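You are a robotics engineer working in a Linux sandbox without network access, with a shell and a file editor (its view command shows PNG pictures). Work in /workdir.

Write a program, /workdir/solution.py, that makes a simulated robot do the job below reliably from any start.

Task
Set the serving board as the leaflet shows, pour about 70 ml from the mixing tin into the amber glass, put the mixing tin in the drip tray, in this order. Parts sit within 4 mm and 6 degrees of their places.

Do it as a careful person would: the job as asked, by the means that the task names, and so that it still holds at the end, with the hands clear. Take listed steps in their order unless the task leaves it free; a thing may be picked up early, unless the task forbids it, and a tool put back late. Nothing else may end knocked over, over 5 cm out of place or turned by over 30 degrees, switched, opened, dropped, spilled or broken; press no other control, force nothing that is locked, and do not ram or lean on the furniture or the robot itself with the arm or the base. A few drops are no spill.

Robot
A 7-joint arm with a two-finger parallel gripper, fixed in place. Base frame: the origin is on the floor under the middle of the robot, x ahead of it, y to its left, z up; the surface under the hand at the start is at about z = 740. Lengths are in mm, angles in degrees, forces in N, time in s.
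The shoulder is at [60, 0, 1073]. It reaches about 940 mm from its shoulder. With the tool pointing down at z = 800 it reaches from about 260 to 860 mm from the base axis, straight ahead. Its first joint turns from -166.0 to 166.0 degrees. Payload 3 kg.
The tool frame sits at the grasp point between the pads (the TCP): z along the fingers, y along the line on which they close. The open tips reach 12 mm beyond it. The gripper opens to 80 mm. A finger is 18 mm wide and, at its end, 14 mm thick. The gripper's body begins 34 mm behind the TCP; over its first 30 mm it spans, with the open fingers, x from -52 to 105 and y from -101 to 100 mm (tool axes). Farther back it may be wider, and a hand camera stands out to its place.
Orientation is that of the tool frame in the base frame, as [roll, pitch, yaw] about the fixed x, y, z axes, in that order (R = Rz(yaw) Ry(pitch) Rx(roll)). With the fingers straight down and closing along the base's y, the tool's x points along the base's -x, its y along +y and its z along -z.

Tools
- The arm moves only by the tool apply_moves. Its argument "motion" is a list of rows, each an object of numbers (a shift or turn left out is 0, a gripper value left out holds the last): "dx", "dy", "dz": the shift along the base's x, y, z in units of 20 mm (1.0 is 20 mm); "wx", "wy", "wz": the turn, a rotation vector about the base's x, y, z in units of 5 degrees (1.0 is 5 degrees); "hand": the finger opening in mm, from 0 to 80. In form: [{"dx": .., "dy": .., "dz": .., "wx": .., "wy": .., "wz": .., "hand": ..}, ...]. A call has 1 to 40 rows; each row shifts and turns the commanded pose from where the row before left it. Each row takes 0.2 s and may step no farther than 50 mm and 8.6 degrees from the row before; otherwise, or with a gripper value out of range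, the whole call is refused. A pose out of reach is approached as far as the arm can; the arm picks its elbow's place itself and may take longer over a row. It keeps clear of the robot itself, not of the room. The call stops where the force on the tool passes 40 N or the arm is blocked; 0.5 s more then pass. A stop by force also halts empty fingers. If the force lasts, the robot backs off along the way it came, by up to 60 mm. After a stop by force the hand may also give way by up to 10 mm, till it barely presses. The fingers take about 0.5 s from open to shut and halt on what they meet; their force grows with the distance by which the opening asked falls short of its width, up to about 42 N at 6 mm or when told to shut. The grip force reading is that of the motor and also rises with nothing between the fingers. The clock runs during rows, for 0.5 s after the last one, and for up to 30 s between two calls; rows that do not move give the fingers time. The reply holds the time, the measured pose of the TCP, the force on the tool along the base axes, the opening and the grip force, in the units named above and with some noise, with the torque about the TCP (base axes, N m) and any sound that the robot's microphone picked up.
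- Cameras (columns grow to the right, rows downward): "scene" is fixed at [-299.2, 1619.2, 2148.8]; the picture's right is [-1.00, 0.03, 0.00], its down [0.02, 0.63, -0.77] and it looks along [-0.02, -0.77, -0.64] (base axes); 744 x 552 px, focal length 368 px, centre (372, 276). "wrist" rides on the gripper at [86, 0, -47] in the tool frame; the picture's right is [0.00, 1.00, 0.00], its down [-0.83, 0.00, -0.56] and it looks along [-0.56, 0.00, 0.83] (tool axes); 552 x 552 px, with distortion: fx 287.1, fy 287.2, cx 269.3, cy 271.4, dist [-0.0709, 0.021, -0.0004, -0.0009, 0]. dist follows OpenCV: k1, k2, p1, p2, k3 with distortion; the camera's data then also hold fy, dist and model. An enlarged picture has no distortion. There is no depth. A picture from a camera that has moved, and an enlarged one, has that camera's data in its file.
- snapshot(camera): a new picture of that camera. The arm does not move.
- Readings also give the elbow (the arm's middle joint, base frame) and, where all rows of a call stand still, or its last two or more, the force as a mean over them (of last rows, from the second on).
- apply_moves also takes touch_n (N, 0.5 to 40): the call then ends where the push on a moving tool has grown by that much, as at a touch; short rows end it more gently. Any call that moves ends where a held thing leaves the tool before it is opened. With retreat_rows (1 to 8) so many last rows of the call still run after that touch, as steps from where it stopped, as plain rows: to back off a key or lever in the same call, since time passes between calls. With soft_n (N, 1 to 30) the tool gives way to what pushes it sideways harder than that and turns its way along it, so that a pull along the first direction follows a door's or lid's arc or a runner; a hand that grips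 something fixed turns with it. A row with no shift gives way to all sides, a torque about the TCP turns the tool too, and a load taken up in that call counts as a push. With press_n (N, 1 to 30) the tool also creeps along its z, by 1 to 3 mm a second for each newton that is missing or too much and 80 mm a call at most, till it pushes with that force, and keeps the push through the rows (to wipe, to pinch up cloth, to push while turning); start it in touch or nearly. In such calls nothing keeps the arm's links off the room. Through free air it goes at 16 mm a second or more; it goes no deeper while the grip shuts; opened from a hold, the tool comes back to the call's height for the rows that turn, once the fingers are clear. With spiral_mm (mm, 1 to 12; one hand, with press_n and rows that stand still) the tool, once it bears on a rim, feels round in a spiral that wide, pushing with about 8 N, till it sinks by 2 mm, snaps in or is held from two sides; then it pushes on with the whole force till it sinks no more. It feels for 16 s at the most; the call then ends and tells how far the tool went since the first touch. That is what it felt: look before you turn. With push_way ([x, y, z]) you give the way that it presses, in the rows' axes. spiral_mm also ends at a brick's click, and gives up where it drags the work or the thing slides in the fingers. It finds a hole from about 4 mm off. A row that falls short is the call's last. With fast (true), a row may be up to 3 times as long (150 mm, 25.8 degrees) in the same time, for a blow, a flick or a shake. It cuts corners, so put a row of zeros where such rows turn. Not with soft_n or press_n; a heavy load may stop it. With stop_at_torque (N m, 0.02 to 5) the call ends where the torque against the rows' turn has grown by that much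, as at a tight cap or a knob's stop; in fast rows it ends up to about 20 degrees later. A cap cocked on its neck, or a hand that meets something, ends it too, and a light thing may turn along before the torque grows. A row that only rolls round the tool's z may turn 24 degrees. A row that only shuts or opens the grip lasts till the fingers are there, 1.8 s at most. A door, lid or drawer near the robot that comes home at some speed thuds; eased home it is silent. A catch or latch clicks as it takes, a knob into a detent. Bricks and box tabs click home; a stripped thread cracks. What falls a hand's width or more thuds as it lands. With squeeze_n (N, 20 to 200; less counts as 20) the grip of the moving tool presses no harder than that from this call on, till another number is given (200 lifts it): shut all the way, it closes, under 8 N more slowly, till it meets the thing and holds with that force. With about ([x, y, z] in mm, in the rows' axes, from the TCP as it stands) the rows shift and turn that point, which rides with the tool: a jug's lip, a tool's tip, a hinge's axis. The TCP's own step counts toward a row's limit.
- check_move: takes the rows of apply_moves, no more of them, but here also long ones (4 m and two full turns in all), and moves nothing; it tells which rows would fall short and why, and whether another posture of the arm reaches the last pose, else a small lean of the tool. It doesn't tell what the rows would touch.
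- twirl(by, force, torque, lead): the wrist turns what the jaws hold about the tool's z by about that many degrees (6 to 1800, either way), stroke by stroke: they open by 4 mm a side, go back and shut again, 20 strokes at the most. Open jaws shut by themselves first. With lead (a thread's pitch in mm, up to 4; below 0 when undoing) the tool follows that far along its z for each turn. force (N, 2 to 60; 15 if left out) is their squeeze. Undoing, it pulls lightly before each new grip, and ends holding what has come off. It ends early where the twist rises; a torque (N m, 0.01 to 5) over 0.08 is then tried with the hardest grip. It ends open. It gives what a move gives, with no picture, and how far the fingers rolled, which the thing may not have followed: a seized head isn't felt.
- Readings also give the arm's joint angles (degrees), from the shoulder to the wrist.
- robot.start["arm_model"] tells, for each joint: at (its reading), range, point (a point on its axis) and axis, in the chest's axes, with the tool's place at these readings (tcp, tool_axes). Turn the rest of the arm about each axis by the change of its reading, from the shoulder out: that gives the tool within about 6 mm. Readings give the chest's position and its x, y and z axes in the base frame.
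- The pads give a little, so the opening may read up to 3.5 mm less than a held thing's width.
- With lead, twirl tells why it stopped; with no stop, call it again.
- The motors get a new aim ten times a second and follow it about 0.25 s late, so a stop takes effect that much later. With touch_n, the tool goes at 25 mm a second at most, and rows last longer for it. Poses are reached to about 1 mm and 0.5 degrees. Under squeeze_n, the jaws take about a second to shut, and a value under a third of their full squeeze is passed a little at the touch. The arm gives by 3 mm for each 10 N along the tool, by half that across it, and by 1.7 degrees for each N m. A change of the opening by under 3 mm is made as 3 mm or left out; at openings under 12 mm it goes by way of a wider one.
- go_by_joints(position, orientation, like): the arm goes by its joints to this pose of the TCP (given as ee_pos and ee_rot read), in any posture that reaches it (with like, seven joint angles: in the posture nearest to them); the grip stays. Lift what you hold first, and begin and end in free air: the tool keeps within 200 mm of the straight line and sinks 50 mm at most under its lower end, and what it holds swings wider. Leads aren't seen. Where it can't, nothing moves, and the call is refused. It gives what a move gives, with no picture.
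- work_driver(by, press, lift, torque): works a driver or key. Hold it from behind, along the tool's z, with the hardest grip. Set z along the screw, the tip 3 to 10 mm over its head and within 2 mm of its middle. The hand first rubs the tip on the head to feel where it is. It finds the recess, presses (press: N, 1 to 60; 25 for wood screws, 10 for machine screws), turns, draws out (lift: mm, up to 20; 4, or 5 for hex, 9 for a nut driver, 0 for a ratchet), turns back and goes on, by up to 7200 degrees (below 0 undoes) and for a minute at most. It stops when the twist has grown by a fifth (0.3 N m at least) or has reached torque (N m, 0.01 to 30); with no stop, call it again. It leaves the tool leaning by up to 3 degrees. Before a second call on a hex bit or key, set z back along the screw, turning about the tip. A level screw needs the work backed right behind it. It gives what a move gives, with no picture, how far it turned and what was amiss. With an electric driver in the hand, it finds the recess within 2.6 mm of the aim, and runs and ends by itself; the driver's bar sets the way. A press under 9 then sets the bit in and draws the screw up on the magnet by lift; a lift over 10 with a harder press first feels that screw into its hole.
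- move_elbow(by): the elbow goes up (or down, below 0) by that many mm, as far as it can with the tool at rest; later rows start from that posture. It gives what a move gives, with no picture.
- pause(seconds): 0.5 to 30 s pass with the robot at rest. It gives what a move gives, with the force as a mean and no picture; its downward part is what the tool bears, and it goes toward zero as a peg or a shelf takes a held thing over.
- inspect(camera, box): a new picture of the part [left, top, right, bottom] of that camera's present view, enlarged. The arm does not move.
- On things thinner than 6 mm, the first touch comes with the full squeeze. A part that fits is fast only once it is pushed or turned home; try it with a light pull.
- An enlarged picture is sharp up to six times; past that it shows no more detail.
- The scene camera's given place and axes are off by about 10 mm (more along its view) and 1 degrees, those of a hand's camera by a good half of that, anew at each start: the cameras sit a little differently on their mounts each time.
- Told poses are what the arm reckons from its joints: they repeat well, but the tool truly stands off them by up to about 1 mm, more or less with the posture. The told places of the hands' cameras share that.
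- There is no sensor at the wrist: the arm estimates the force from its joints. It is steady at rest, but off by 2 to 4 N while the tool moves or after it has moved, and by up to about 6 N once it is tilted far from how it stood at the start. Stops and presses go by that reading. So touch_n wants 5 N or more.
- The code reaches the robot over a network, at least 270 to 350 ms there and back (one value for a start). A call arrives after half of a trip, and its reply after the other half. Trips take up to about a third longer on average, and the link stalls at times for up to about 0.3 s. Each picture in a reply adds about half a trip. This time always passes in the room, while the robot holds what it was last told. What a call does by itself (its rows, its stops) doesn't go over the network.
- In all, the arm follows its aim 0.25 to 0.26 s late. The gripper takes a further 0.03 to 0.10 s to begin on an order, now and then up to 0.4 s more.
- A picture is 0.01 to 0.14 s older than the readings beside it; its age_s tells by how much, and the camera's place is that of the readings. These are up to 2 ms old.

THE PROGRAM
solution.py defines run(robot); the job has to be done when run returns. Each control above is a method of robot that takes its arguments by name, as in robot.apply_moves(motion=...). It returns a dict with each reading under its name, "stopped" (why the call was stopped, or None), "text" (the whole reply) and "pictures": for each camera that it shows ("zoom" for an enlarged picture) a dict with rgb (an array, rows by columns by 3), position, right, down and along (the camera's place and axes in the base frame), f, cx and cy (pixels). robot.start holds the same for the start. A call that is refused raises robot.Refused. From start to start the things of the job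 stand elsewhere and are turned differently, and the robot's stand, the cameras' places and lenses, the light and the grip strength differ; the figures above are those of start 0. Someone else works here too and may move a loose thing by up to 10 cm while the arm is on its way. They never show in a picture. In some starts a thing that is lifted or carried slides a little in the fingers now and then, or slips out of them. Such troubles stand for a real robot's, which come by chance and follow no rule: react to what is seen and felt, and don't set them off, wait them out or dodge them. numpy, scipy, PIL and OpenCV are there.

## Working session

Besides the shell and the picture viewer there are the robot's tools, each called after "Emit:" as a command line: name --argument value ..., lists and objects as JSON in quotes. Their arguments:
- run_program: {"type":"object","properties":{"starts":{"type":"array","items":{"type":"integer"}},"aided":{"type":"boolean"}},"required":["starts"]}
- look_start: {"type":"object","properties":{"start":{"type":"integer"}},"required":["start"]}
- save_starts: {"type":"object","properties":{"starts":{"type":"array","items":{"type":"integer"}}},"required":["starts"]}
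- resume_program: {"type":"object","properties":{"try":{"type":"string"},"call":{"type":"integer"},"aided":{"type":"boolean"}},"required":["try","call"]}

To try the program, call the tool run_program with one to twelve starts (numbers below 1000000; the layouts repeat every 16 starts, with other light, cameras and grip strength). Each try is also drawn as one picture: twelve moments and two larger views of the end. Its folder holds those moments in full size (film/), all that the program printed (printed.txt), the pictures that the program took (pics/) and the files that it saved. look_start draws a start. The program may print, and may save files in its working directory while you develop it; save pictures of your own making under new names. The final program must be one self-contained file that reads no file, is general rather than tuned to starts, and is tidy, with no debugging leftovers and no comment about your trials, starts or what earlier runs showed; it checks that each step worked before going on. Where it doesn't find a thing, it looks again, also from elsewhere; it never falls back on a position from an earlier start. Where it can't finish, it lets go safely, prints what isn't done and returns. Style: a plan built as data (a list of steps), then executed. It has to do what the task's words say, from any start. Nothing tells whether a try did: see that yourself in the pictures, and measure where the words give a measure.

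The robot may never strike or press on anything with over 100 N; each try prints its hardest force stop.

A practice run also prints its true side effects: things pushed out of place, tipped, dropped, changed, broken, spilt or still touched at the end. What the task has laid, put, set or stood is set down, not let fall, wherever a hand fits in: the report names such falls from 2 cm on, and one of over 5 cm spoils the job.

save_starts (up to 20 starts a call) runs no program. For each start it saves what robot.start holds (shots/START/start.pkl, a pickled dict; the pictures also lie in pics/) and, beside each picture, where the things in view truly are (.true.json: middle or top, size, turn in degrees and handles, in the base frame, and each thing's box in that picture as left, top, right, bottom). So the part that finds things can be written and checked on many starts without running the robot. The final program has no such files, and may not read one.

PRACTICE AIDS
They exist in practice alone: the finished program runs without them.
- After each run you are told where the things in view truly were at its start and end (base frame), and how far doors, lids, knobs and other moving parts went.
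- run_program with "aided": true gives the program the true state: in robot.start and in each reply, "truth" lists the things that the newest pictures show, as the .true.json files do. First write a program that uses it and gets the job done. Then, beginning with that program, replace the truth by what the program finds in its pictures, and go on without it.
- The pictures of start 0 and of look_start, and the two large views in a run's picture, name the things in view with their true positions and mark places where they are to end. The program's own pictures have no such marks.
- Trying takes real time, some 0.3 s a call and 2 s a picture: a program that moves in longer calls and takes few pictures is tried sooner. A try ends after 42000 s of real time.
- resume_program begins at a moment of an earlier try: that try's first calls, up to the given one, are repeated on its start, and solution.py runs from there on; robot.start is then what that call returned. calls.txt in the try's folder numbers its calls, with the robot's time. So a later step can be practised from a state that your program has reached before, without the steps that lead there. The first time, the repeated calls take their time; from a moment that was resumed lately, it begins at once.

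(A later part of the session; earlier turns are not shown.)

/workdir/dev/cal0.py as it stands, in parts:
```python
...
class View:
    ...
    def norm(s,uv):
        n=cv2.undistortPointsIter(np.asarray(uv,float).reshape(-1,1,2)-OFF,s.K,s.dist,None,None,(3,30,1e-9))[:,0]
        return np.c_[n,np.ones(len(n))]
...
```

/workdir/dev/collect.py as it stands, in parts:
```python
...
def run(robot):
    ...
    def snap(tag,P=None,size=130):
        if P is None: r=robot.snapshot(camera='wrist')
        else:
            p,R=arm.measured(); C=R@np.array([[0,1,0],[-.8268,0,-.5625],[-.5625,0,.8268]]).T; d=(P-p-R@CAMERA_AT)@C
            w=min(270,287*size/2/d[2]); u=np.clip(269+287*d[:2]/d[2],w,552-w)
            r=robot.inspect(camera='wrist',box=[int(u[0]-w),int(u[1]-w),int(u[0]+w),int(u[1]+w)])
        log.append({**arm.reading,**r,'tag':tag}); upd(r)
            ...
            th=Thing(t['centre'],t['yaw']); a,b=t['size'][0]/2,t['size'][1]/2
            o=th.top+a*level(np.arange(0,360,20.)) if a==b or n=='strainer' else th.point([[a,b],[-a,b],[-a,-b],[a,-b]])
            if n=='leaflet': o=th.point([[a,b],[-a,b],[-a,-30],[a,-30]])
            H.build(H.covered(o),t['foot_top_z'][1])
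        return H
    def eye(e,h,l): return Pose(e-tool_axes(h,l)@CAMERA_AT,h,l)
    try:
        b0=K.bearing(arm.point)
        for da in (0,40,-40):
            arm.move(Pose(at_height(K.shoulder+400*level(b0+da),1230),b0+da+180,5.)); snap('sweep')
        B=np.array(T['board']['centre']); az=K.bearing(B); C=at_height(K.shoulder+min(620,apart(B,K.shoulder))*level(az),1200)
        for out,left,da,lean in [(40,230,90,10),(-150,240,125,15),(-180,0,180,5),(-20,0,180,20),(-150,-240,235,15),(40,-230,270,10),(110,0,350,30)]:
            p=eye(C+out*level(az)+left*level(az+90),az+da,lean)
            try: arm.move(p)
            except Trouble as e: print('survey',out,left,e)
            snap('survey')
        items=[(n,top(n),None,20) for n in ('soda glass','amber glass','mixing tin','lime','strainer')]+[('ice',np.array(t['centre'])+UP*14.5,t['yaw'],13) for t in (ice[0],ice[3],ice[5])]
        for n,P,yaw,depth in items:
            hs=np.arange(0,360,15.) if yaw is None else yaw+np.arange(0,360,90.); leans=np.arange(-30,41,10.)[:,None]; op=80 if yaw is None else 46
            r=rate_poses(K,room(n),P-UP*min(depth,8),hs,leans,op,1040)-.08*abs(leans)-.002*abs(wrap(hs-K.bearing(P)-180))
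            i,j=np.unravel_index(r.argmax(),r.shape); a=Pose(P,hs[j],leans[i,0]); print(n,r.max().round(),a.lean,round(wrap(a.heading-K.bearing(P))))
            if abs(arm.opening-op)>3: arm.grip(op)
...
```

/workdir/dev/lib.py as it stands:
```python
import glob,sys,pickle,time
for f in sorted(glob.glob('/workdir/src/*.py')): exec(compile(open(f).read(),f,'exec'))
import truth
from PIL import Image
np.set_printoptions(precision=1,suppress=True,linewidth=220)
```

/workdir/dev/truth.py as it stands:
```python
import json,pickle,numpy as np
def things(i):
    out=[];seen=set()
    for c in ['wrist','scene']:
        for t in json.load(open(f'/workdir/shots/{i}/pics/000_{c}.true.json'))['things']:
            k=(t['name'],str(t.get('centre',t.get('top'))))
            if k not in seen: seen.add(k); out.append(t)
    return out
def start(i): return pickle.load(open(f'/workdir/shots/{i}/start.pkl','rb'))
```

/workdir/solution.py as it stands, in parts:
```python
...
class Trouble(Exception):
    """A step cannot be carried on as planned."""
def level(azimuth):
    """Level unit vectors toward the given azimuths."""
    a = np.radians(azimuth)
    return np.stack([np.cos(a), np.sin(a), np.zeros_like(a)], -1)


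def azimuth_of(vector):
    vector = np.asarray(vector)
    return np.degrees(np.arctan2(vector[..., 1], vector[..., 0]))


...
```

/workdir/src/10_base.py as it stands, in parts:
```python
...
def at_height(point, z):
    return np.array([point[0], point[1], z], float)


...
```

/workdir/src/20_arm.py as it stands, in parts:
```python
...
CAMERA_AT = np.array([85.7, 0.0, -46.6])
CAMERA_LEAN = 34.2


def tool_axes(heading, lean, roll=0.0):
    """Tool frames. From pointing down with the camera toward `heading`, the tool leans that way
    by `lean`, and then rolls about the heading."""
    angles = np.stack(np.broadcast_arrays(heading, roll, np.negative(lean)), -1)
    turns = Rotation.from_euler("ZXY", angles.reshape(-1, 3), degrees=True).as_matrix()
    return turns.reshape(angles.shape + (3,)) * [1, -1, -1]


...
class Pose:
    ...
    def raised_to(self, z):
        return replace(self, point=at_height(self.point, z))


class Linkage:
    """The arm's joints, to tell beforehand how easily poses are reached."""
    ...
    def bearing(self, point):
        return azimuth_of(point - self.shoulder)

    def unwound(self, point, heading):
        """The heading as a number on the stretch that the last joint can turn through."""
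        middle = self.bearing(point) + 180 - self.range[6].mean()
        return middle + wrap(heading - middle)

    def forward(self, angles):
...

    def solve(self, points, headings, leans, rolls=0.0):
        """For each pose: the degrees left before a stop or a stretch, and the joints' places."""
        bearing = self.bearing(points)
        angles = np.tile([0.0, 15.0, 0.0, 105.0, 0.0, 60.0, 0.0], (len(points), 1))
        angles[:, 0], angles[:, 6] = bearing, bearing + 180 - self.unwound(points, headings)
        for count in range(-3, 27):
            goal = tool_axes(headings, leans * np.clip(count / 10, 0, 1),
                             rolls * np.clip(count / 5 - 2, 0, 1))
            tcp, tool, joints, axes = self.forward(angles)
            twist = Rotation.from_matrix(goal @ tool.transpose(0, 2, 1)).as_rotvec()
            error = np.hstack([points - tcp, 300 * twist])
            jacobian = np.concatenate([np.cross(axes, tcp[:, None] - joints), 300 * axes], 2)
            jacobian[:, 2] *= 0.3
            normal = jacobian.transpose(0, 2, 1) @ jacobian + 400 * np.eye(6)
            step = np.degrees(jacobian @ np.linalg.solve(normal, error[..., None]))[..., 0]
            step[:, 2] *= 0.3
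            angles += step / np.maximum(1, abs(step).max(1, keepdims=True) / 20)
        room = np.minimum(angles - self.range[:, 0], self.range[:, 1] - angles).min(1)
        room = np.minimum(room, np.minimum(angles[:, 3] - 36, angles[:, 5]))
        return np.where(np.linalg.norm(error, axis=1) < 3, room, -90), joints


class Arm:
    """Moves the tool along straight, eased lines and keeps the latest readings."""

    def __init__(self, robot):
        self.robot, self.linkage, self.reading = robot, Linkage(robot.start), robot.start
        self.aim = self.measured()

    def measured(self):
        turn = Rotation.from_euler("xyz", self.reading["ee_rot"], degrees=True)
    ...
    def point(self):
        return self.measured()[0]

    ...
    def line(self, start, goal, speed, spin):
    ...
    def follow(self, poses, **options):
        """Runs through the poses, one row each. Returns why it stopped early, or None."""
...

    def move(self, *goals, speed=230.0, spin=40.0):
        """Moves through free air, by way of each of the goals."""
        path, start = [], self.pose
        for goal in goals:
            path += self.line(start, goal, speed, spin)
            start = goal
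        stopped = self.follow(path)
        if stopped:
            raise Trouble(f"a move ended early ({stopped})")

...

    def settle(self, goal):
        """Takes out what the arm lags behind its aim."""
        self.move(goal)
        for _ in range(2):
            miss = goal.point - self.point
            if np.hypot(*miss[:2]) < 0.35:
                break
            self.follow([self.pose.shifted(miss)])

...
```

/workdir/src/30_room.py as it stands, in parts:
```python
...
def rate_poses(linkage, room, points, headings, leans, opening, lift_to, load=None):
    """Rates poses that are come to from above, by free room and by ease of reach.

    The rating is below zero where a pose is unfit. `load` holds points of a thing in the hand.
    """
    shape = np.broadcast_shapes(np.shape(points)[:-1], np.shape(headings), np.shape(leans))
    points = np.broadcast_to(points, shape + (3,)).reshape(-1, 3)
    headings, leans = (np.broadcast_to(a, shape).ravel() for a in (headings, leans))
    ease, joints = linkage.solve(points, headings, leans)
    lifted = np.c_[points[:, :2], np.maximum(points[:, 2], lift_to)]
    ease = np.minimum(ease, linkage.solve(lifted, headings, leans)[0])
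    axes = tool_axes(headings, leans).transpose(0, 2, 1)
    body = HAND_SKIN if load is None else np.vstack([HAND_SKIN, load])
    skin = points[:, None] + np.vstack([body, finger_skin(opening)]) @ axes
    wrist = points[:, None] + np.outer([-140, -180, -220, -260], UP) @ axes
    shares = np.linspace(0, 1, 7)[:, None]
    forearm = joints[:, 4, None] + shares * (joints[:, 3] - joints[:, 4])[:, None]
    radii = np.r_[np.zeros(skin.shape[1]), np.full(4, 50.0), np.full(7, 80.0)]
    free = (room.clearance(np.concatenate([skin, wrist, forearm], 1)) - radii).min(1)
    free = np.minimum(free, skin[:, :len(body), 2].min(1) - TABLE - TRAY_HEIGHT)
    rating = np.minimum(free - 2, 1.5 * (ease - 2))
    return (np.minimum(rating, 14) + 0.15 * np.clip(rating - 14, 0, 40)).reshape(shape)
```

View /workdir/dev/v.png

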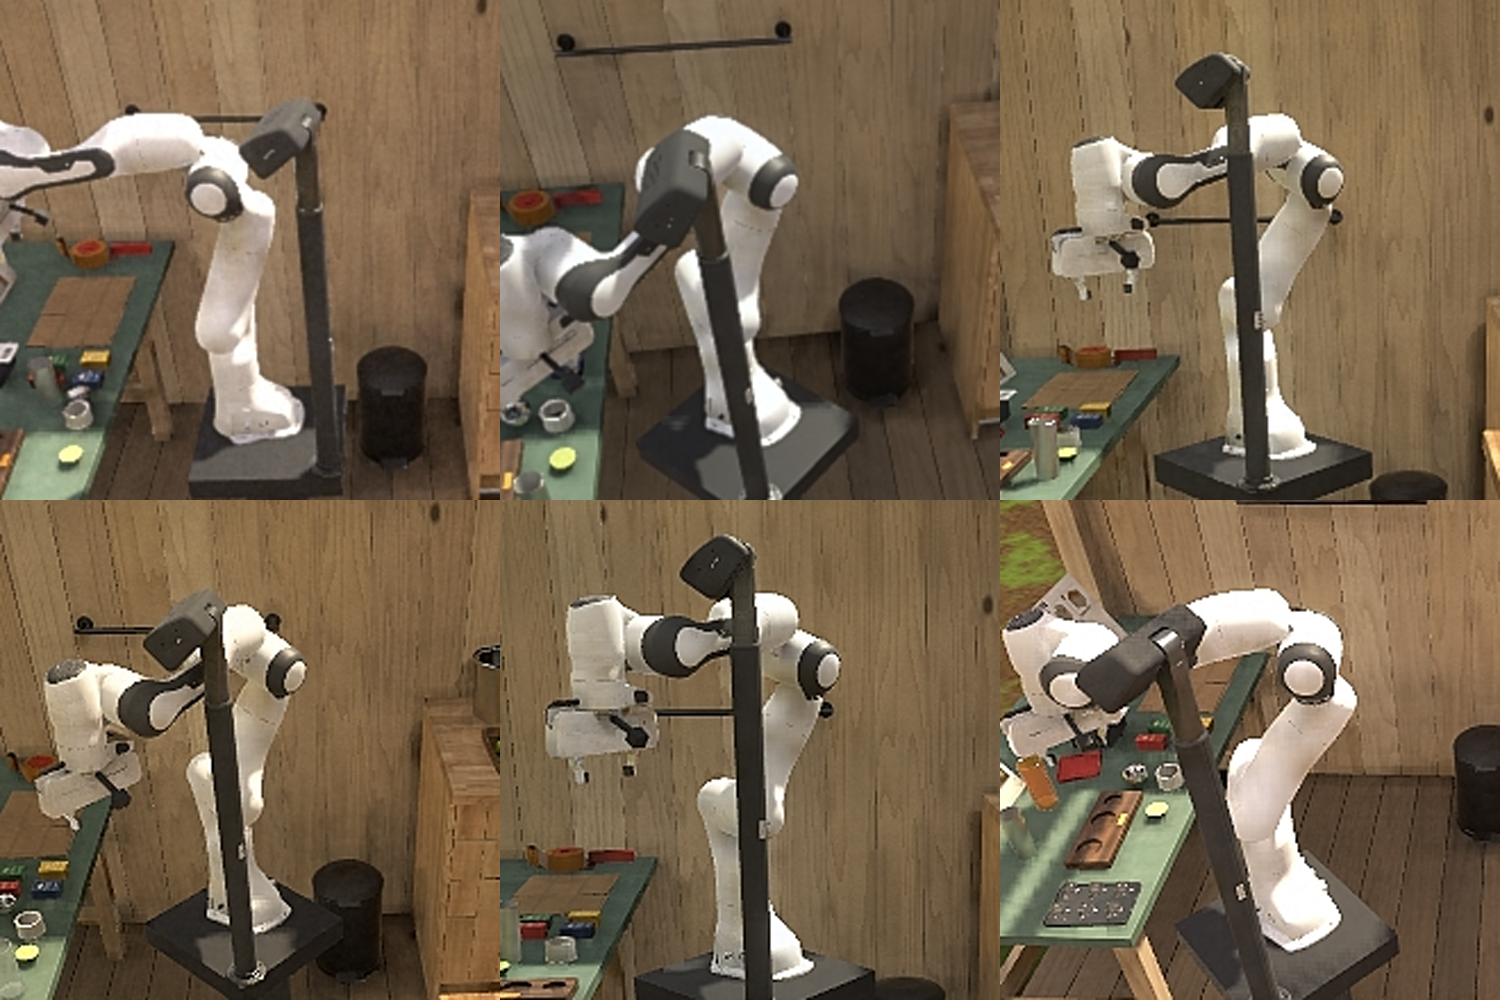

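```bash
cd /workdir; python - <<'E'
import sys; sys.path.insert(0,'dev')
from lib import *
def ray(i,uv):
    p=truth.start(i)['pictures']['scene']; R=np.array([p['right'],p['down'],p['along']]); d=R@(np.array([0,0,1150])-p['position']); u=(np.array([p['cx'],p['cy']])+p['f']*d[:2]/d[2]).astype(int)
    px=np.array([u[0]-110,max(0,u[1]-120)])+np.array(uv)*220/500
    v=np.r_[(px-[p['cx'],p['cy']])/p['f'],1]@R; return np.array(p['position']),v/np.linalg.norm(v)
def tri(obs):
    A=0;b=0
    for i,uv in obs:
        o,v=ray(i,uv); M=np.eye(3)-np.outer(v,v); A=A+M;b=b+M@o
    return np.linalg.solve(A,b)
print(tri([(0,(310,212)),(4,(240,155)),(8,(245,145)),(9,(190,240)),(1,(213,258)),(5,(217,205))]))
print(tri([(0,(275,140)),(4,(207,82)),(8,(215,68)),(9,(130,170)),(1,(172,190)),(5,(180,135))]))
print(tri([(0,(328,470)),(4,(258,488)),(5,(248,475))]))
# the far soda of layout 3
K=Linkage(truth.start(3)); P=np.array([301,833,872.]); b=K.bearing(P)
for z in (872,960,1040):
  for l in (30,40,50):
    hs=b+np.array([-60,-45,-30,-15,0,15,28.]); print(z,l,K.solve(np.tile(at_height(P,z),(7,1)),hs,np.full(7,l*1.))[0],K.solve(np.tile(at_height(P,z),(7,1)),hs+195,np.full(7,-l*1.))[0])
E
```

```text
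[-162.2  171.2 1407.2]
[-122.5  201.2 1539.5]
[-152.3  165.7  722.8]
872 30 [-90.  -21.  -35.   21.6  23.4   3.1 -35.9] [-20.9 -34.9  21.6  23.4  21.6 -35.  -24.1]
872 40 [-90.  -34.8 -44.7 -49.1 -50.4 -49.1 -45.5] [-34.7 -44.7 -49.1 -50.4 -49.1 -44.7 -36.6]
872 50 [-10.7 -41.   22.1   5.8  -4.  -36.8 -53.4] [-41.   22.1   5.8  -4.    5.8  22.1 -42.7]
960 30 [-90.  -21.8 -36.1  23.1  25.    5.2 -37.1] [-21.6 -36.1  23.1  25.   23.1 -36.1 -24.9]
960 40 [-90.  -37.2 -47.4 -52.1 -53.5 -52.1 -48.2] [-37.1 -47.3 -52.1 -53.6 -52.1 -47.4 -39. ]
960 50 [-21.6 -44.7  25.1   9.8   1.4 -26.1 -44.8] [-44.6  25.1   9.8   1.4   9.8  25.1 -46.3]
1040 30 [-90.  -90.   10.9 -37.2 -39.3 -37.2  -9.1] [-90.   10.8 -37.2 -39.3 -37.2  10.9  -9.6]
1040 40 [-90.   12.7  25.1  28.5 -52.   -0.6 -19.8] [ 12.7  25.1  28.5 -52.1  28.5  25.1 -35. ]
1040 50 [-10.5  21.6 -53.1  15.4   8.2 -16.3 -54. ] [ 21.6 -53.1  15.4   8.2  15.4 -53.1  23.4]
```

```bash
cd /workdir
python - <<'E'
s=open('src/20_arm.py').read()
s=s.replace("CAMERA_LEAN = 34.2\n","CAMERA_LEAN = 34.2\nMAST, MAST_BERTH = np.array([-150.0, 180.0]), 150.0\n")
a=s.index("    def solve"); b=s.index("class Arm")
s=s[:a]+'''    def at_reach(self, points, reach):
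        """The points, brought to the given level distance from the shoulder."""
        outward = (points - self.shoulder) * [1, 1, 0]
        return points - outward + reach * level(azimuth_of(outward))

    def solve(self, points, headings, leans, rolls=0.0):
        """For each pose: the degrees left before a stop or a stretch, and points of the forearm."""
        bearing, near = self.bearing(points), self.at_reach(points, 550.0)
        angles = np.tile([0.0, 15.0, 0.0, 105.0, 0.0, 60.0, 0.0], (len(points), 1))
        angles[:, 0], angles[:, 6] = bearing, bearing + 180 - self.unwound(points, headings)
        for count in range(-2, 20):
            first, second = np.clip([count / 8, count / 6 - 1], 0, 1)
            goal = tool_axes(headings, first * leans, second * rolls)
            tcp, tool, joints, axes = self.forward(angles)
            twist = Rotation.from_matrix(goal @ tool.transpose(0, 2, 1)).as_rotvec()
            error = np.hstack([near + second * (points - near) - tcp, 300 * twist])
            jacobian = np.concatenate([np.cross(axes, tcp[:, None] - joints), 300 * axes], 2)
            jacobian[:, 2] *= 0.3
            normal = jacobian.transpose(0, 2, 1) @ jacobian + 400 * np.eye(6)
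            step = np.degrees(jacobian @ np.linalg.solve(normal, error[..., None]))[..., 0]
            step[:, 2] *= 0.3
            angles += step / np.maximum(1, abs(step).max(1, keepdims=True) / 25)
            angles[:, 3] = np.maximum(angles[:, 3], 33)
        shares = np.linspace(0, 1, 7)[:, None]
        forearm = joints[:, 4, None] + shares * (joints[:, 3] - joints[:, 4])[:, None]
        from_mast = np.linalg.norm(forearm[..., :2] - MAST, axis=2).min(1) - MAST_BERTH
        to_stops = np.minimum(angles - self.range[:, 0], self.range[:, 1] - angles).min(1)
        ease = np.min([to_stops, angles[:, 3] - 36, angles[:, 5], from_mast / 2], 0)
        return np.where(np.linalg.norm(error, axis=1) < 3, ease, -90), forearm

    def ease(self, poses):
        """The least ease of reach among the poses."""
        columns = zip(*((p.point, p.heading, p.lean, p.roll) for p in poses))
        return self.solve(*map(np.array, columns))[0].min()


'''+s[b:]
a=s.index("    def move("); b=s.index("    def settle")
s=s[:a]+'''    def path(self, stops, speed, spin):
        return [pose for leg in zip(stops, stops[1:]) for pose in self.line(*leg, speed, spin)]

    def move(self, *goals, speed=230.0, spin=40.0):
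        """Moves through free air, by way of each of the goals."""
        stopped = self.follow(self.path([self.pose, *goals], speed, spin))
        if stopped:
            raise Trouble(f"a move ended early ({stopped})")

    def route(self, start, goal):
        """Stops between two poses, so that the hand turns where it has room to."""
        wanted = min(12.0, self.linkage.ease([start, goal]) - 3)
        routes = [[]]
        for reach in (600.0, 520.0):
            first, last = (replace(end, point=self.linkage.at_reach(end.point, reach))
                           for end in (start, goal))
            upright = [replace(end, lean=min(start.lean, goal.lean, key=abs))
                       for end in (first, last)]
            routes += [[first, last], [*upright, last], [first, *upright]]
        eases = []
        for stops in routes:
            eases.append(self.linkage.ease(self.path([start, *stops, goal], 400.0, 70.0)))
            if eases[-1] >= wanted:
                break
        return routes[int(np.argmax(eases))]

    def travel(self, goal, height, **pace):
        """Goes up to at least `height`, across, and straight down to the goal."""
        start, end = (p.raised_to(max(height, p.point[2])) for p in (self.pose, goal))
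        self.move(start, *self.route(start, end), end, goal, **pace)

'''+s[b:]
open('src/20_arm.py','w').write(s)
s=open('src/30_room.py').read()
s=s.replace("ease, joints = linkage","ease, forearm = linkage").replace('''    shares = np.linspace(0, 1, 7)[:, None]
    forearm = joints[:, 4, None] + shares * (joints[:, 3] - joints[:, 4])[:, None]
''','')
open('src/30_room.py','w').write(s)
s=open('dev/collect.py').read()
s=s.replace('''        for da in (0,40,-40):
            arm.move(Pose(at_height(K.shoulder+400*level(b0+da),1230),b0+da+180,5.)); snap('sweep')''','''        for b in ((70,25,-20) if b0>25 else (-20,25,70)):
            arm.travel(Pose(at_height(K.shoulder+420*level(b),1230),b+180,5.),1100); snap('sweep')''').replace("try: arm.move(p)","try: arm.travel(p,1050)")
open('dev/collect.py','w').write(s)
E
cat src/*.py dev/collect.py > solution.py
python - <<'E'
import sys; sys.path.insert(0,'dev')
from lib import *
K=Linkage(truth.start(3)); P=np.array([301,833,872.]); b=K.bearing(P)
for z in (872,1040):
  for l in (30,40,50):
    t=time.time();hs=b+np.array([-60,-45,-30,-15,0,15,28.]); print(z,l,K.solve(np.tile(at_height(P,z),(7,1)),hs,np.full(7,l*1.))[0],K.solve(np.tile(at_height(P,z),(7,1)),hs+195,np.full(7,-l*1.))[0],time.time()-t)
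for z,roll in ((810,0),(945,85),(945,-85)):
  for r in (400,600,800):
    hs=np.array([65,75,90,110,130,-130,-110,-90,-75,-60,-40,-20.]); P=np.tile([60+r,0,z],(len(hs),1)).astype(float)
    e,j=K.solve(P,hs,np.full(len(hs),75.),roll)
    print(z,roll,r,' '.join(f'{h:.0f}:{x:.0f}' for h,x in zip(hs,e)))
E
```

```text
872 30 [-90.    1.5  15.7  21.5  23.4   2.7 -15.6] [ 1.4 15.7 21.5 23.4 21.5 15.7  4.6] 0.014350652694702148
872 40 [-90.   14.   24.   15.7  10.8  -9.4 -31.3] [14.  24.  15.8 10.8 15.7 24.  15.9] 0.012747049331665039
872 50 [-90.   18.7  22.4   5.   -4.  -35.  -53.7] [18.7 22.4  5.  -4.   5.  22.4 20.2] 0.01286935806274414
1040 30 [-90.  -90.   10.8  18.5  20.8   6.8  -9.8] [-90.   10.7  18.5  20.8  18.5  10.8 -90. ] 0.012724161148071289
1040 40 [-90.   12.4  24.8  29.2  24.4  -2.8 -21.5] [12.4 24.8 29.2 24.4 29.2 24.8 14.7] 0.012805700302124023
1040 50 [-90.   21.3  31.   17.8   8.2 -21.6 -38.4] [21.2 31.  17.8  8.2 17.8 31.  23. ] 0.012800931930541992
810 0 400 65:29 75:33 90:41 110:52 130:57 -130:57 -110:52 -90:41 -75:33 -60:26 -40:18 -20:-52
810 0 600 65:57 75:53 90:48 110:38 130:7 -130:7 -110:38 -90:48 -75:53 -60:58 -40:46 -20:-47
810 0 800 65:23 75:2 90:-90 110:-90 130:-90 -130:-90 -110:-90 -90:-90 -75:2 -60:29 -40:38 -20:-25
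945 85 400 65:13 75:12 90:11 110:13 130:18 -130:55 -110:42 -90:29 -75:20 -60:11 -40:2 -20:-6
945 85 600 65:-2 75:-5 90:-8 110:-13 130:-90 -130:34 -110:55 -90:63 -75:52 -60:44 -40:21 -20:-8
945 85 800 65:-32 75:-90 90:-90 110:-90 130:-90 -130:-90 -110:-90 -90:17 -75:38 -60:50 -40:24 -20:-8
945 -85 400 65:14 75:20 90:29 110:42 130:55 -130:53 -110:61 -90:48 -75:38 -60:29 -40:17 -20:6
945 -85 600 65:46 75:52 90:63 110:55 130:34 -130:-90 -110:18 -90:47 -75:58 -60:63 -40:49 -20:35
945 -85 800 65:47 75:38 90:17 110:-90 130:-90 -130:-90 -110:-90 -90:-90 -75:-90 -60:17 -40:43 -20:38
```

Emit:
run_program --starts '[17,20,21,26,27,31,19,38]' --aided true

```text
start 17: the program ran to its end; ended at 110 s after 61 calls; force stops 0; side effects: none; picture: runs/012_start17/film.png
truly, at the start (base frame, mm): serving board middle [294.0, 494.0, 752.0], turned -44.0 degrees; amber glass middle [437.0, 513.0, 810.0], turned 166.0 degrees; soda glass middle [277.0, 720.0, 810.0], turned -124.0 degrees; ice block middle [21.0, 585.0, 758.0], turned -47.0 degrees; ice block middle [62.0, 541.0, 758.0], turned -47.0 degrees; ice block middle [65.0, 626.0, 758.0], turned -47.0 degrees; ice block middle [106.0, 582.0, 758.0], turned -47.0 degrees; ice block middle [109.0, 667.0, 758.0], turned -47.0 degrees; ice block middle [150.0, 623.0, 758.0], turned -47.0 degrees; cone strainer middle [409.0, 332.0, 762.0], turned 112.0 degrees; garnish lime middle [238.0, 346.0, 752.0], turned -57.0 degrees; mixing tin middle [161.0, 459.0, 803.0], turned -100.0 degrees; serve drips top [538.0, 378.0, 744.0], turned -46.0 degrees
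truly, at the end (base frame, mm): serving board middle [294.0, 494.0, 752.0], turned -44.0 degrees; soda glass middle [277.0, 720.0, 810.0], turned -124.0 degrees; ice block middle [21.0, 585.0, 758.0], turned -47.0 degrees; ice block middle [62.0, 541.0, 758.0], turned -47.0 degrees; ice block middle [65.0, 626.0, 758.0], turned -47.0 degrees; ice block middle [106.0, 582.0, 758.0], turned -47.0 degrees; ice block middle [109.0, 667.0, 758.0], turned -47.0 degrees; ice block middle [150.0, 623.0, 758.0], turned -47.0 degrees; cone strainer middle [409.0, 332.0, 762.0], turned 112.0 degrees; garnish lime middle [238.0, 346.0, 752.0], turned -57.0 degrees; mixing tin middle [161.0, 459.0, 803.0], turned -100.0 degrees; ice tray middle [85.0, 604.0, 744.0], turned -47.0 degrees; leaflet middle [501.0, 728.0, 873.0], turned -42.0 degrees; strainer rest middle [346.0, 276.0, 760.0], turned -45.0 degrees
soda glass 19.0 -10.0 -178
amber glass 20.0 0.0 -174
mixing tin 19.0 10.0 177
lime 14.0 10.0 -153
strainer 15.0 0.0 136
ice 1.0 0.0 -141
ice 1.0 0.0 -132
ice 1.0 0.0 141

start 20: the program ran to its end; ended at 110 s after 62 calls; force stops 0; side effects: none; picture: runs/012_start20/film.png
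truly, at the start (base frame, mm): serving board middle [297.0, 540.0, 752.0], turned -45.0 degrees; amber glass middle [463.0, 549.0, 810.0], turned -3.0 degrees; soda glass middle [394.0, 636.0, 810.0], turned -95.0 degrees; ice block middle [77.0, 663.0, 758.0], turned -44.0 degrees; ice block middle [121.0, 621.0, 758.0], turned -44.0 degrees; ice block middle [119.0, 706.0, 758.0], turned -44.0 degrees; ice block middle [162.0, 665.0, 758.0], turned -44.0 degrees; ice block middle [160.0, 749.0, 758.0], turned -44.0 degrees; ice block middle [204.0, 708.0, 758.0], turned -44.0 degrees; cone strainer middle [521.0, 468.0, 762.0], turned 103.0 degrees; garnish lime middle [274.0, 368.0, 752.0], turned -37.0 degrees; mixing tin middle [216.0, 442.0, 803.0], turned 130.0 degrees; serve drips top [586.0, 433.0, 744.0], turned 144.0 degrees
truly, at the end (base frame, mm): serving board middle [297.0, 540.0, 752.0], turned -45.0 degrees; amber glass middle [463.0, 549.0, 810.0], turned -3.0 degrees; soda glass middle [394.0, 636.0, 810.0], turned -95.0 degrees; ice block middle [77.0, 663.0, 758.0], turned -44.0 degrees; ice block middle [121.0, 621.0, 758.0], turned -44.0 degrees; ice block middle [119.0, 706.0, 758.0], turned -44.0 degrees; ice block middle [162.0, 665.0, 758.0], turned -44.0 degrees; ice block middle [160.0, 749.0, 758.0], turned -44.0 degrees; ice block middle [204.0, 708.0, 758.0], turned -44.0 degrees; cone strainer middle [521.0, 468.0, 762.0], turned 103.0 degrees; garnish lime middle [274.0, 368.0, 752.0], turned -37.0 degrees; mixing tin middle [216.0, 442.0, 803.0], turned 130.0 degrees; ice tray middle [141.0, 685.0, 744.0], turned -44.0 degrees; leaflet middle [490.0, 827.0, 873.0], turned -51.0 degrees; strainer rest middle [382.0, 311.0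, 760.0], turned -45.0 degrees
soda glass 19.0 10.0 -92
amber glass 19.0 -10.0 -129
mixing tin 19.0 10.0 -176
lime 12.0 20.0 120
strainer 14.0 -10.0 -75
ice 1.0 0.0 137
ice 1.0 0.0 145
ice 1.0 0.0 147

start 21: the program ran to its end; ended at 111 s after 59 calls; force stops 0; side effects: none; picture: runs/012_start21/film.png
truly, at the start (base frame, mm): serving board middle [263.0, 641.0, 752.0], turned -42.0 degrees; amber glass middle [361.0, 737.0, 810.0], turned 19.0 degrees; soda glass middle [181.0, 568.0, 810.0], turned 33.0 degrees; ice block middle [21.0, 766.0, 758.0], turned -51.0 degrees; ice block middle [59.0, 719.0, 758.0], turned -51.0 degrees; ice block middle [68.0, 803.0, 758.0], turned -51.0 degrees; ice block middle [106.0, 757.0, 758.0], turned -51.0 degrees; ice block middle [115.0, 841.0, 758.0], turned -51.0 degrees; ice block middle [152.0, 794.0, 758.0], turned -51.0 degrees; cone strainer middle [449.0, 425.0, 762.0], turned -78.0 degrees; garnish lime middle [257.0, 479.0, 752.0], turned -52.0 degrees; mixing tin middle [440.0, 550.0, 803.0], turned 73.0 degrees; serve drips top [519.0, 648.0, 744.0], turned -45.0 degrees
truly, at the end (base frame, mm): serving board middle [263.0, 641.0, 752.0], turned -42.0 degrees; amber glass middle [361.0, 737.0, 810.0], turned 19.0 degrees; soda glass middle [181.0, 568.0, 810.0], turned 33.0 degrees; ice block middle [21.0, 766.0, 758.0], turned -51.0 degrees; ice block middle [59.0, 719.0, 758.0], turned -51.0 degrees; ice block middle [68.0, 803.0, 758.0], turned -51.0 degrees; ice block middle [106.0, 757.0, 758.0], turned -51.0 degrees; ice block middle [115.0, 841.0, 758.0], turned -51.0 degrees; ice block middle [152.0, 794.0, 758.0], turned -51.0 degrees; cone strainer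 middle [449.0, 425.0, 762.0], turned -78.0 degrees; garnish lime middle [257.0, 479.0, 752.0], turned -52.0 degrees; mixing tin middle [440.0, 550.0, 803.0], turned 73.0 degrees; serve drips top [519.0, 648.0, 744.0], turned -45.0 degrees; ice tray middle [87.0, 780.0, 744.0], turned -51.0 degrees; leaflet middle [544.0, 888.0, 873.0], turned -45.0 degrees; drip tray middle [519.0, 648.0, 746.0], turned -45.0 degrees
soda glass 20.0 0.0 177
amber glass 18.0 -20.0 157
mixing tin 20.0 0.0 -175
lime 14.0 0.0 112
strainer 16.0 0.0 -93
ice 1.0 0.0 -144
ice 1.0 0.0 -138
ice -1.0 -10.0 136

start 26: the program ran to its end; ended at 113 s after 61 calls; force stops 0; side effects: none; picture: runs/012_start26/film.png
truly, at the start (base frame, mm): serving board middle [397.0, 463.0, 752.0], turned 54.0 degrees; amber glass middle [217.0, 357.0, 810.0], turned 171.0 degrees; soda glass middle [312.0, 750.0, 810.0], turned -113.0 degrees; ice block middle [103.0, 523.0, 758.0], turned -44.0 degrees; ice block middle [146.0, 481.0, 758.0], turned -44.0 degrees; ice block middle [145.0, 566.0, 758.0], turned -44.0 degrees; ice block middle [188.0, 525.0, 758.0], turned -44.0 degrees; ice block middle [186.0, 610.0, 758.0], turned -44.0 degrees; ice block middle [229.0, 568.0, 758.0], turned -44.0 degrees; cone strainer middle [592.0, 338.0, 766.0], turned -72.0 degrees; garnish lime middle [544.0, 213.0, 752.0], turned -96.0 degrees; mixing tin middle [458.0, 314.0, 803.0], turned -51.0 degrees; serve drips top [599.0, 355.0, 744.0], turned -18.0 degrees
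truly, at the end (base frame, mm): serving board middle [397.0, 463.0, 752.0], turned 54.0 degrees; amber glass middle [217.0, 357.0, 810.0], turned 171.0 degrees; soda glass middle [312.0, 750.0, 810.0], turned -113.0 degrees; ice block middle [103.0, 523.0, 758.0], turned -44.0 degrees; ice block middle [146.0, 481.0, 758.0], turned -44.0 degrees; ice block middle [145.0, 566.0, 758.0], turned -44.0 degrees; ice block middle [188.0, 525.0, 758.0], turned -44.0 degrees; ice block middle [186.0, 610.0, 758.0], turned -44.0 degrees; ice block middle [229.0, 568.0, 758.0], turned -44.0 degrees; cone strainer middle [592.0, 338.0, 766.0], turned -72.0 degrees; mixing tin middle [458.0, 314.0, 803.0], turned -51.0 degrees; ice tray middle [166.0, 545.0, 744.0], turned -44.0 degrees; leaflet middle [618.0, 644.0, 873.0], turned -50.0 degrees; strainer rest middle [417.0, 205.0, 760.0], turned -45.0 degrees
soda glass 18.0 -20.0 154
amber glass 17.0 30.0 174
mixing tin 19.0 10.0 -173
lime 12.0 -10.0 -84
strainer 14.0 0.0 -167
ice 1.0 0.0 141
ice 1.0 0.0 150
ice 1.0 0.0 153

start 27: the program ran to its end; ended at 111 s after 61 calls; force stops 0; side effects: none; picture: runs/012_start27/film.png
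truly, at the start (base frame, mm): serving board middle [286.0, 408.0, 752.0], turned -41.0 degrees; amber glass middle [394.0, 525.0, 810.0], turned 160.0 degrees; soda glass middle [294.0, 565.0, 810.0], turned 120.0 degrees; ice block middle [50.0, 560.0, 758.0], turned -40.0 degrees; ice block middle [96.0, 521.0, 758.0], turned -40.0 degrees; ice block middle [89.0, 606.0, 758.0], turned -40.0 degrees; ice block middle [134.0, 567.0, 758.0], turned -40.0 degrees; ice block middle [128.0, 651.0, 758.0], turned -40.0 degrees; ice block middle [173.0, 612.0, 758.0], turned -40.0 degrees; cone strainer middle [231.0, 276.0, 762.0], turned -9.0 degrees; garnish lime middle [127.0, 386.0, 752.0], turned -90.0 degrees; mixing tin middle [432.0, 273.0, 803.0], turned -82.0 degrees; serve drips top [551.0, 325.0, 744.0], turned -42.0 degrees; ice tray middle [112.0, 586.0, 744.0], turned -40.0 degrees
truly, at the end (base frame, mm): serving board middle [286.0, 408.0, 752.0], turned -41.0 degrees; soda glass middle [294.0, 565.0, 810.0], turned 120.0 degrees; ice block middle [50.0, 560.0, 758.0], turned -40.0 degrees; ice block middle [96.0, 521.0, 758.0], turned -40.0 degrees; ice block middle [89.0, 606.0, 758.0], turned -40.0 degrees; ice block middle [134.0, 567.0, 758.0], turned -40.0 degrees; ice block middle [128.0, 651.0, 758.0], turned -40.0 degrees; ice block middle [173.0, 612.0, 758.0], turned -40.0 degrees; cone strainer middle [231.0, 276.0, 762.0], turned -9.0 degrees; garnish lime middle [127.0, 386.0, 752.0], turned -90.0 degrees; mixing tin middle [432.0, 273.0, 803.0], turned -82.0 degrees; serve drips top [551.0, 325.0, 744.0], turned -42.0 degrees; ice tray middle [112.0, 586.0, 744.0], turned -40.0 degrees; leaflet middle [537.0, 663.0, 873.0],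 turned -48.0 degrees; strainer rest middle [346.0, 205.0, 760.0], turned -45.0 degrees
soda glass 19.0 10.0 -113
amber glass 19.0 10.0 122
mixing tin 19.0 10.0 174
lime 14.0 10.0 175
strainer 14.0 20.0 -163
ice 1.0 0.0 139
ice 1.0 0.0 147
ice 1.0 0.0 -120

start 31: the program ran to its end; ended at 112 s after 61 calls; force stops 0; side effects: none; picture: runs/012_start31/film.png
truly, at the start (base frame, mm): serving board middle [365.0, 553.0, 752.0], turned 137.0 degrees; amber glass middle [463.0, 631.0, 810.0], turned 16.0 degrees; soda glass middle [165.0, 576.0, 810.0], turned -64.0 degrees; ice block middle [34.0, 703.0, 758.0], turned -43.0 degrees; ice block middle [78.0, 662.0, 758.0], turned -43.0 degrees; ice block middle [74.0, 747.0, 758.0], turned -43.0 degrees; ice block middle [118.0, 706.0, 758.0], turned -43.0 degrees; ice block middle [115.0, 791.0, 758.0], turned -43.0 degrees; ice block middle [159.0, 750.0, 758.0], turned -43.0 degrees; cone strainer middle [519.0, 446.0, 762.0], turned -143.0 degrees; garnish lime middle [232.0, 521.0, 752.0], turned -28.0 degrees; mixing tin middle [405.0, 751.0, 803.0], turned 167.0 degrees; serve drips top [580.0, 557.0, 744.0], turned 62.0 degrees
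truly, at the end (base frame, mm): serving board middle [365.0, 553.0, 752.0], turned 137.0 degrees; amber glass middle [463.0, 631.0, 810.0], turned 16.0 degrees; soda glass middle [165.0, 576.0, 810.0], turned -64.0 degrees; ice block middle [34.0, 703.0, 758.0], turned -43.0 degrees; ice block middle [78.0, 662.0, 758.0], turned -43.0 degrees; ice block middle [74.0, 747.0, 758.0], turned -43.0 degrees; ice block middle [118.0, 706.0, 758.0], turned -43.0 degrees; ice block middle [115.0, 791.0, 758.0], turned -43.0 degrees; ice block middle [159.0, 750.0, 758.0], turned -43.0 degrees; cone strainer middle [519.0, 446.0, 762.0], turned -143.0 degrees; garnish lime middle [232.0, 521.0, 752.0], turned -28.0 degrees; mixing tin middle [405.0, 751.0, 803.0], turned 167.0 degrees; serve drips top [580.0, 557.0, 744.0], turned 62.0 degrees; ice tray middle [96.0, 727.0, 744.0], turned -43.0 degrees; strainer rest middle [382.0, 382.0, 760.0], turned -45.0 degrees
soda glass 20.0 0.0 175
amber glass 19.0 -10.0 -162
mixing tin 16.0 -20.0 -170
lime 8.0 20.0 123
strainer 15.0 0.0 -104
ice 1.0 0.0 -135
ice 1.0 0.0 142
ice 1.0 0.0 145

start 19: the program ran to its end; ended at 132 s after 63 calls; force stops 0; side effects: none; picture: runs/012_start19/film.png
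truly, at the start (base frame, mm): serving board middle [349.0, 605.0, 752.0], turned -44.0 degrees; amber glass middle [336.0, 463.0, 810.0], turned -72.0 degrees; soda glass middle [300.0, 833.0, 810.0], turned -91.0 degrees; ice block middle [93.0, 694.0, 758.0], turned -39.0 degrees; ice block middle [140.0, 656.0, 758.0], turned -39.0 degrees; ice block middle [130.0, 741.0, 758.0], turned -39.0 degrees; ice block middle [177.0, 703.0, 758.0], turned -39.0 degrees; ice block middle [168.0, 787.0, 758.0], turned -39.0 degrees; ice block middle [215.0, 750.0, 758.0], turned -39.0 degrees; cone strainer middle [211.0, 588.0, 762.0], turned 72.0 degrees; garnish lime middle [542.0, 471.0, 752.0], turned -154.0 degrees; mixing tin middle [460.0, 785.0, 803.0], turned -14.0 degrees; serve drips top [565.0, 628.0, 744.0], turned -66.0 degrees
truly, at the end (base frame, mm): serving board middle [349.0, 605.0, 752.0], turned -44.0 degrees; amber glass middle [336.0, 463.0, 810.0], turned -72.0 degrees; soda glass middle [300.0, 833.0, 810.0], turned -91.0 degrees; ice block middle [93.0, 694.0, 758.0], turned -39.0 degrees; ice block middle [140.0, 656.0, 758.0], turned -39.0 degrees; ice block middle [130.0, 741.0, 758.0], turned -39.0 degrees; ice block middle [177.0, 703.0, 758.0], turned -39.0 degrees; ice block middle [168.0, 787.0, 758.0], turned -39.0 degrees; ice block middle [215.0, 750.0, 758.0], turned -39.0 degrees; cone strainer middle [211.0, 588.0, 762.0], turned 72.0 degrees; garnish lime middle [542.0, 471.0, 752.0], turned -154.0 degrees; mixing tin middle [460.0, 785.0, 803.0], turned -14.0 degrees; ice tray middle [154.0, 722.0, 744.0], turned -39.0 degrees; leaflet middle [546.0, 947.0, 873.0], turned -42.0 degrees; strainer rest middle [417.0, 417.0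, 760.0], turned -45.0 degrees
soda glass 14.0 -30.0 -179
amber glass 19.0 10.0 -179
mixing tin 11.0 40.0 -18
lime 16.0 0.0 121
strainer 15.0 0.0 179
ice 1.0 0.0 144
ice 1.0 0.0 150
ice 1.0 0.0 153

start 38: the program ran to its end; ended at 108 s after 61 calls; force stops 0; side effects: none; picture: runs/012_start38/film.png
truly, at the start (base frame, mm): serving board middle [320.0, 462.0, 752.0], turned -49.0 degrees; amber glass middle [380.0, 735.0, 810.0], turned -129.0 degrees; soda glass middle [471.0, 554.0, 810.0], turned -179.0 degrees; ice block middle [84.0, 575.0, 758.0], turned -33.0 degrees; ice block middle [135.0, 542.0, 758.0], turned -33.0 degrees; ice block middle [117.0, 625.0, 758.0], turned -33.0 degrees; ice block middle [167.0, 593.0, 758.0], turned -33.0 degrees; ice block middle [150.0, 676.0, 758.0], turned -33.0 degrees; ice block middle [200.0, 643.0, 758.0], turned -33.0 degrees; cone strainer middle [434.0, 191.0, 762.0], turned -172.0 degrees; garnish lime middle [184.0, 441.0, 752.0], turned -148.0 degrees; mixing tin middle [532.0, 299.0, 803.0], turned 130.0 degrees; serve drips top [565.0, 433.0, 744.0], turned -29.0 degrees
truly, at the end (base frame, mm): serving board middle [320.0, 462.0, 752.0], turned -49.0 degrees; amber glass middle [380.0, 735.0, 810.0], turned -129.0 degrees; ice block middle [84.0, 575.0, 758.0], turned -33.0 degrees; ice block middle [135.0, 542.0, 758.0], turned -33.0 degrees; ice block middle [117.0, 625.0, 758.0], turned -33.0 degrees; ice block middle [167.0, 593.0, 758.0], turned -33.0 degrees; ice block middle [150.0, 676.0, 758.0], turned -33.0 degrees; ice block middle [200.0, 643.0, 758.0], turned -33.0 degrees; cone strainer middle [434.0, 191.0, 762.0], turned -172.0 degrees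; garnish lime middle [184.0, 441.0, 752.0], turned -148.0 degrees; mixing tin middle [532.0, 299.0, 803.0], turned 130.0 degrees; serve drips top [565.0, 433.0, 744.0], turned -29.0 degrees; ice tray middle [142.0, 609.0, 744.0], turned -33.0 degrees; leaflet middle [562.0, 788.0, 873.0], turned -51.0 degrees; drip tray middle [565.0, 433.0, 746.0], turned -29.0 degrees; strainer rest middle [417.0, 276.0, 760.0], turned -45.0 degrees
soda glass 20.0 0.0 -173
amber glass 18.0 -20.0 159
mixing tin 19.0 10.0 178
lime 14.0 0.0 -179
strainer 13.0 -20.0 -102
ice 1.0 0.0 149
ice 1.0 0.0 157
ice 1.0 0.0 159
```

```bash
cd /workdir
cat > dev/data.py <<'E'
import pickle
SETS=['009_start0','012_start17','009_start2','009_start3','012_start19','012_start20','012_start21','010_start22','012_start38','009_start7','010_start24','010_start25','012_start26','012_start27','010_start28','010_start29','010_start30','012_start31']
def load(n): return pickle.load(open(f'/workdir/runs/{n}/log.pkl','rb'))
def grid(ims,cols,path='/workdir/dev/v.png'):
    import numpy as np
    from PIL import Image
    h=max(i.shape[0] for i in ims); w=max(i.shape[1] for i in ims)
    out=np.zeros((h*((len(ims)+cols-1)//cols),w*cols,3),np.uint8)
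    for k,i in enumerate(ims): out[k//cols*h:k//cols*h+i.shape[0],k%cols*w:k%cols*w+i.shape[1]]=i
    Image.fromarray(out).save(path)
E
python - <<'E'
import sys; sys.path.insert(0,'dev')
from data import *
import cv2
ims=[]
for n,tags in (('009_start0',['ice far','ice near','strainer far','strainer near']),('009_start7',['ice far','ice near','strainer far','strainer near']),('010_start30',['ice far','ice near','strainer far','strainer near']),('012_start21',['ice far','soda glass far','soda glass near','lime near'])):
    log=load(n)
    for t in tags:
        r=[r for r in log if r['tag']==t][0]; ims.append(cv2.resize(r['pictures']['zoom']['rgb'][::-1,::-1],(380,380),interpolation=cv2.INTER_AREA))
grid(ims,4)
E
```

```text
(no output)
```

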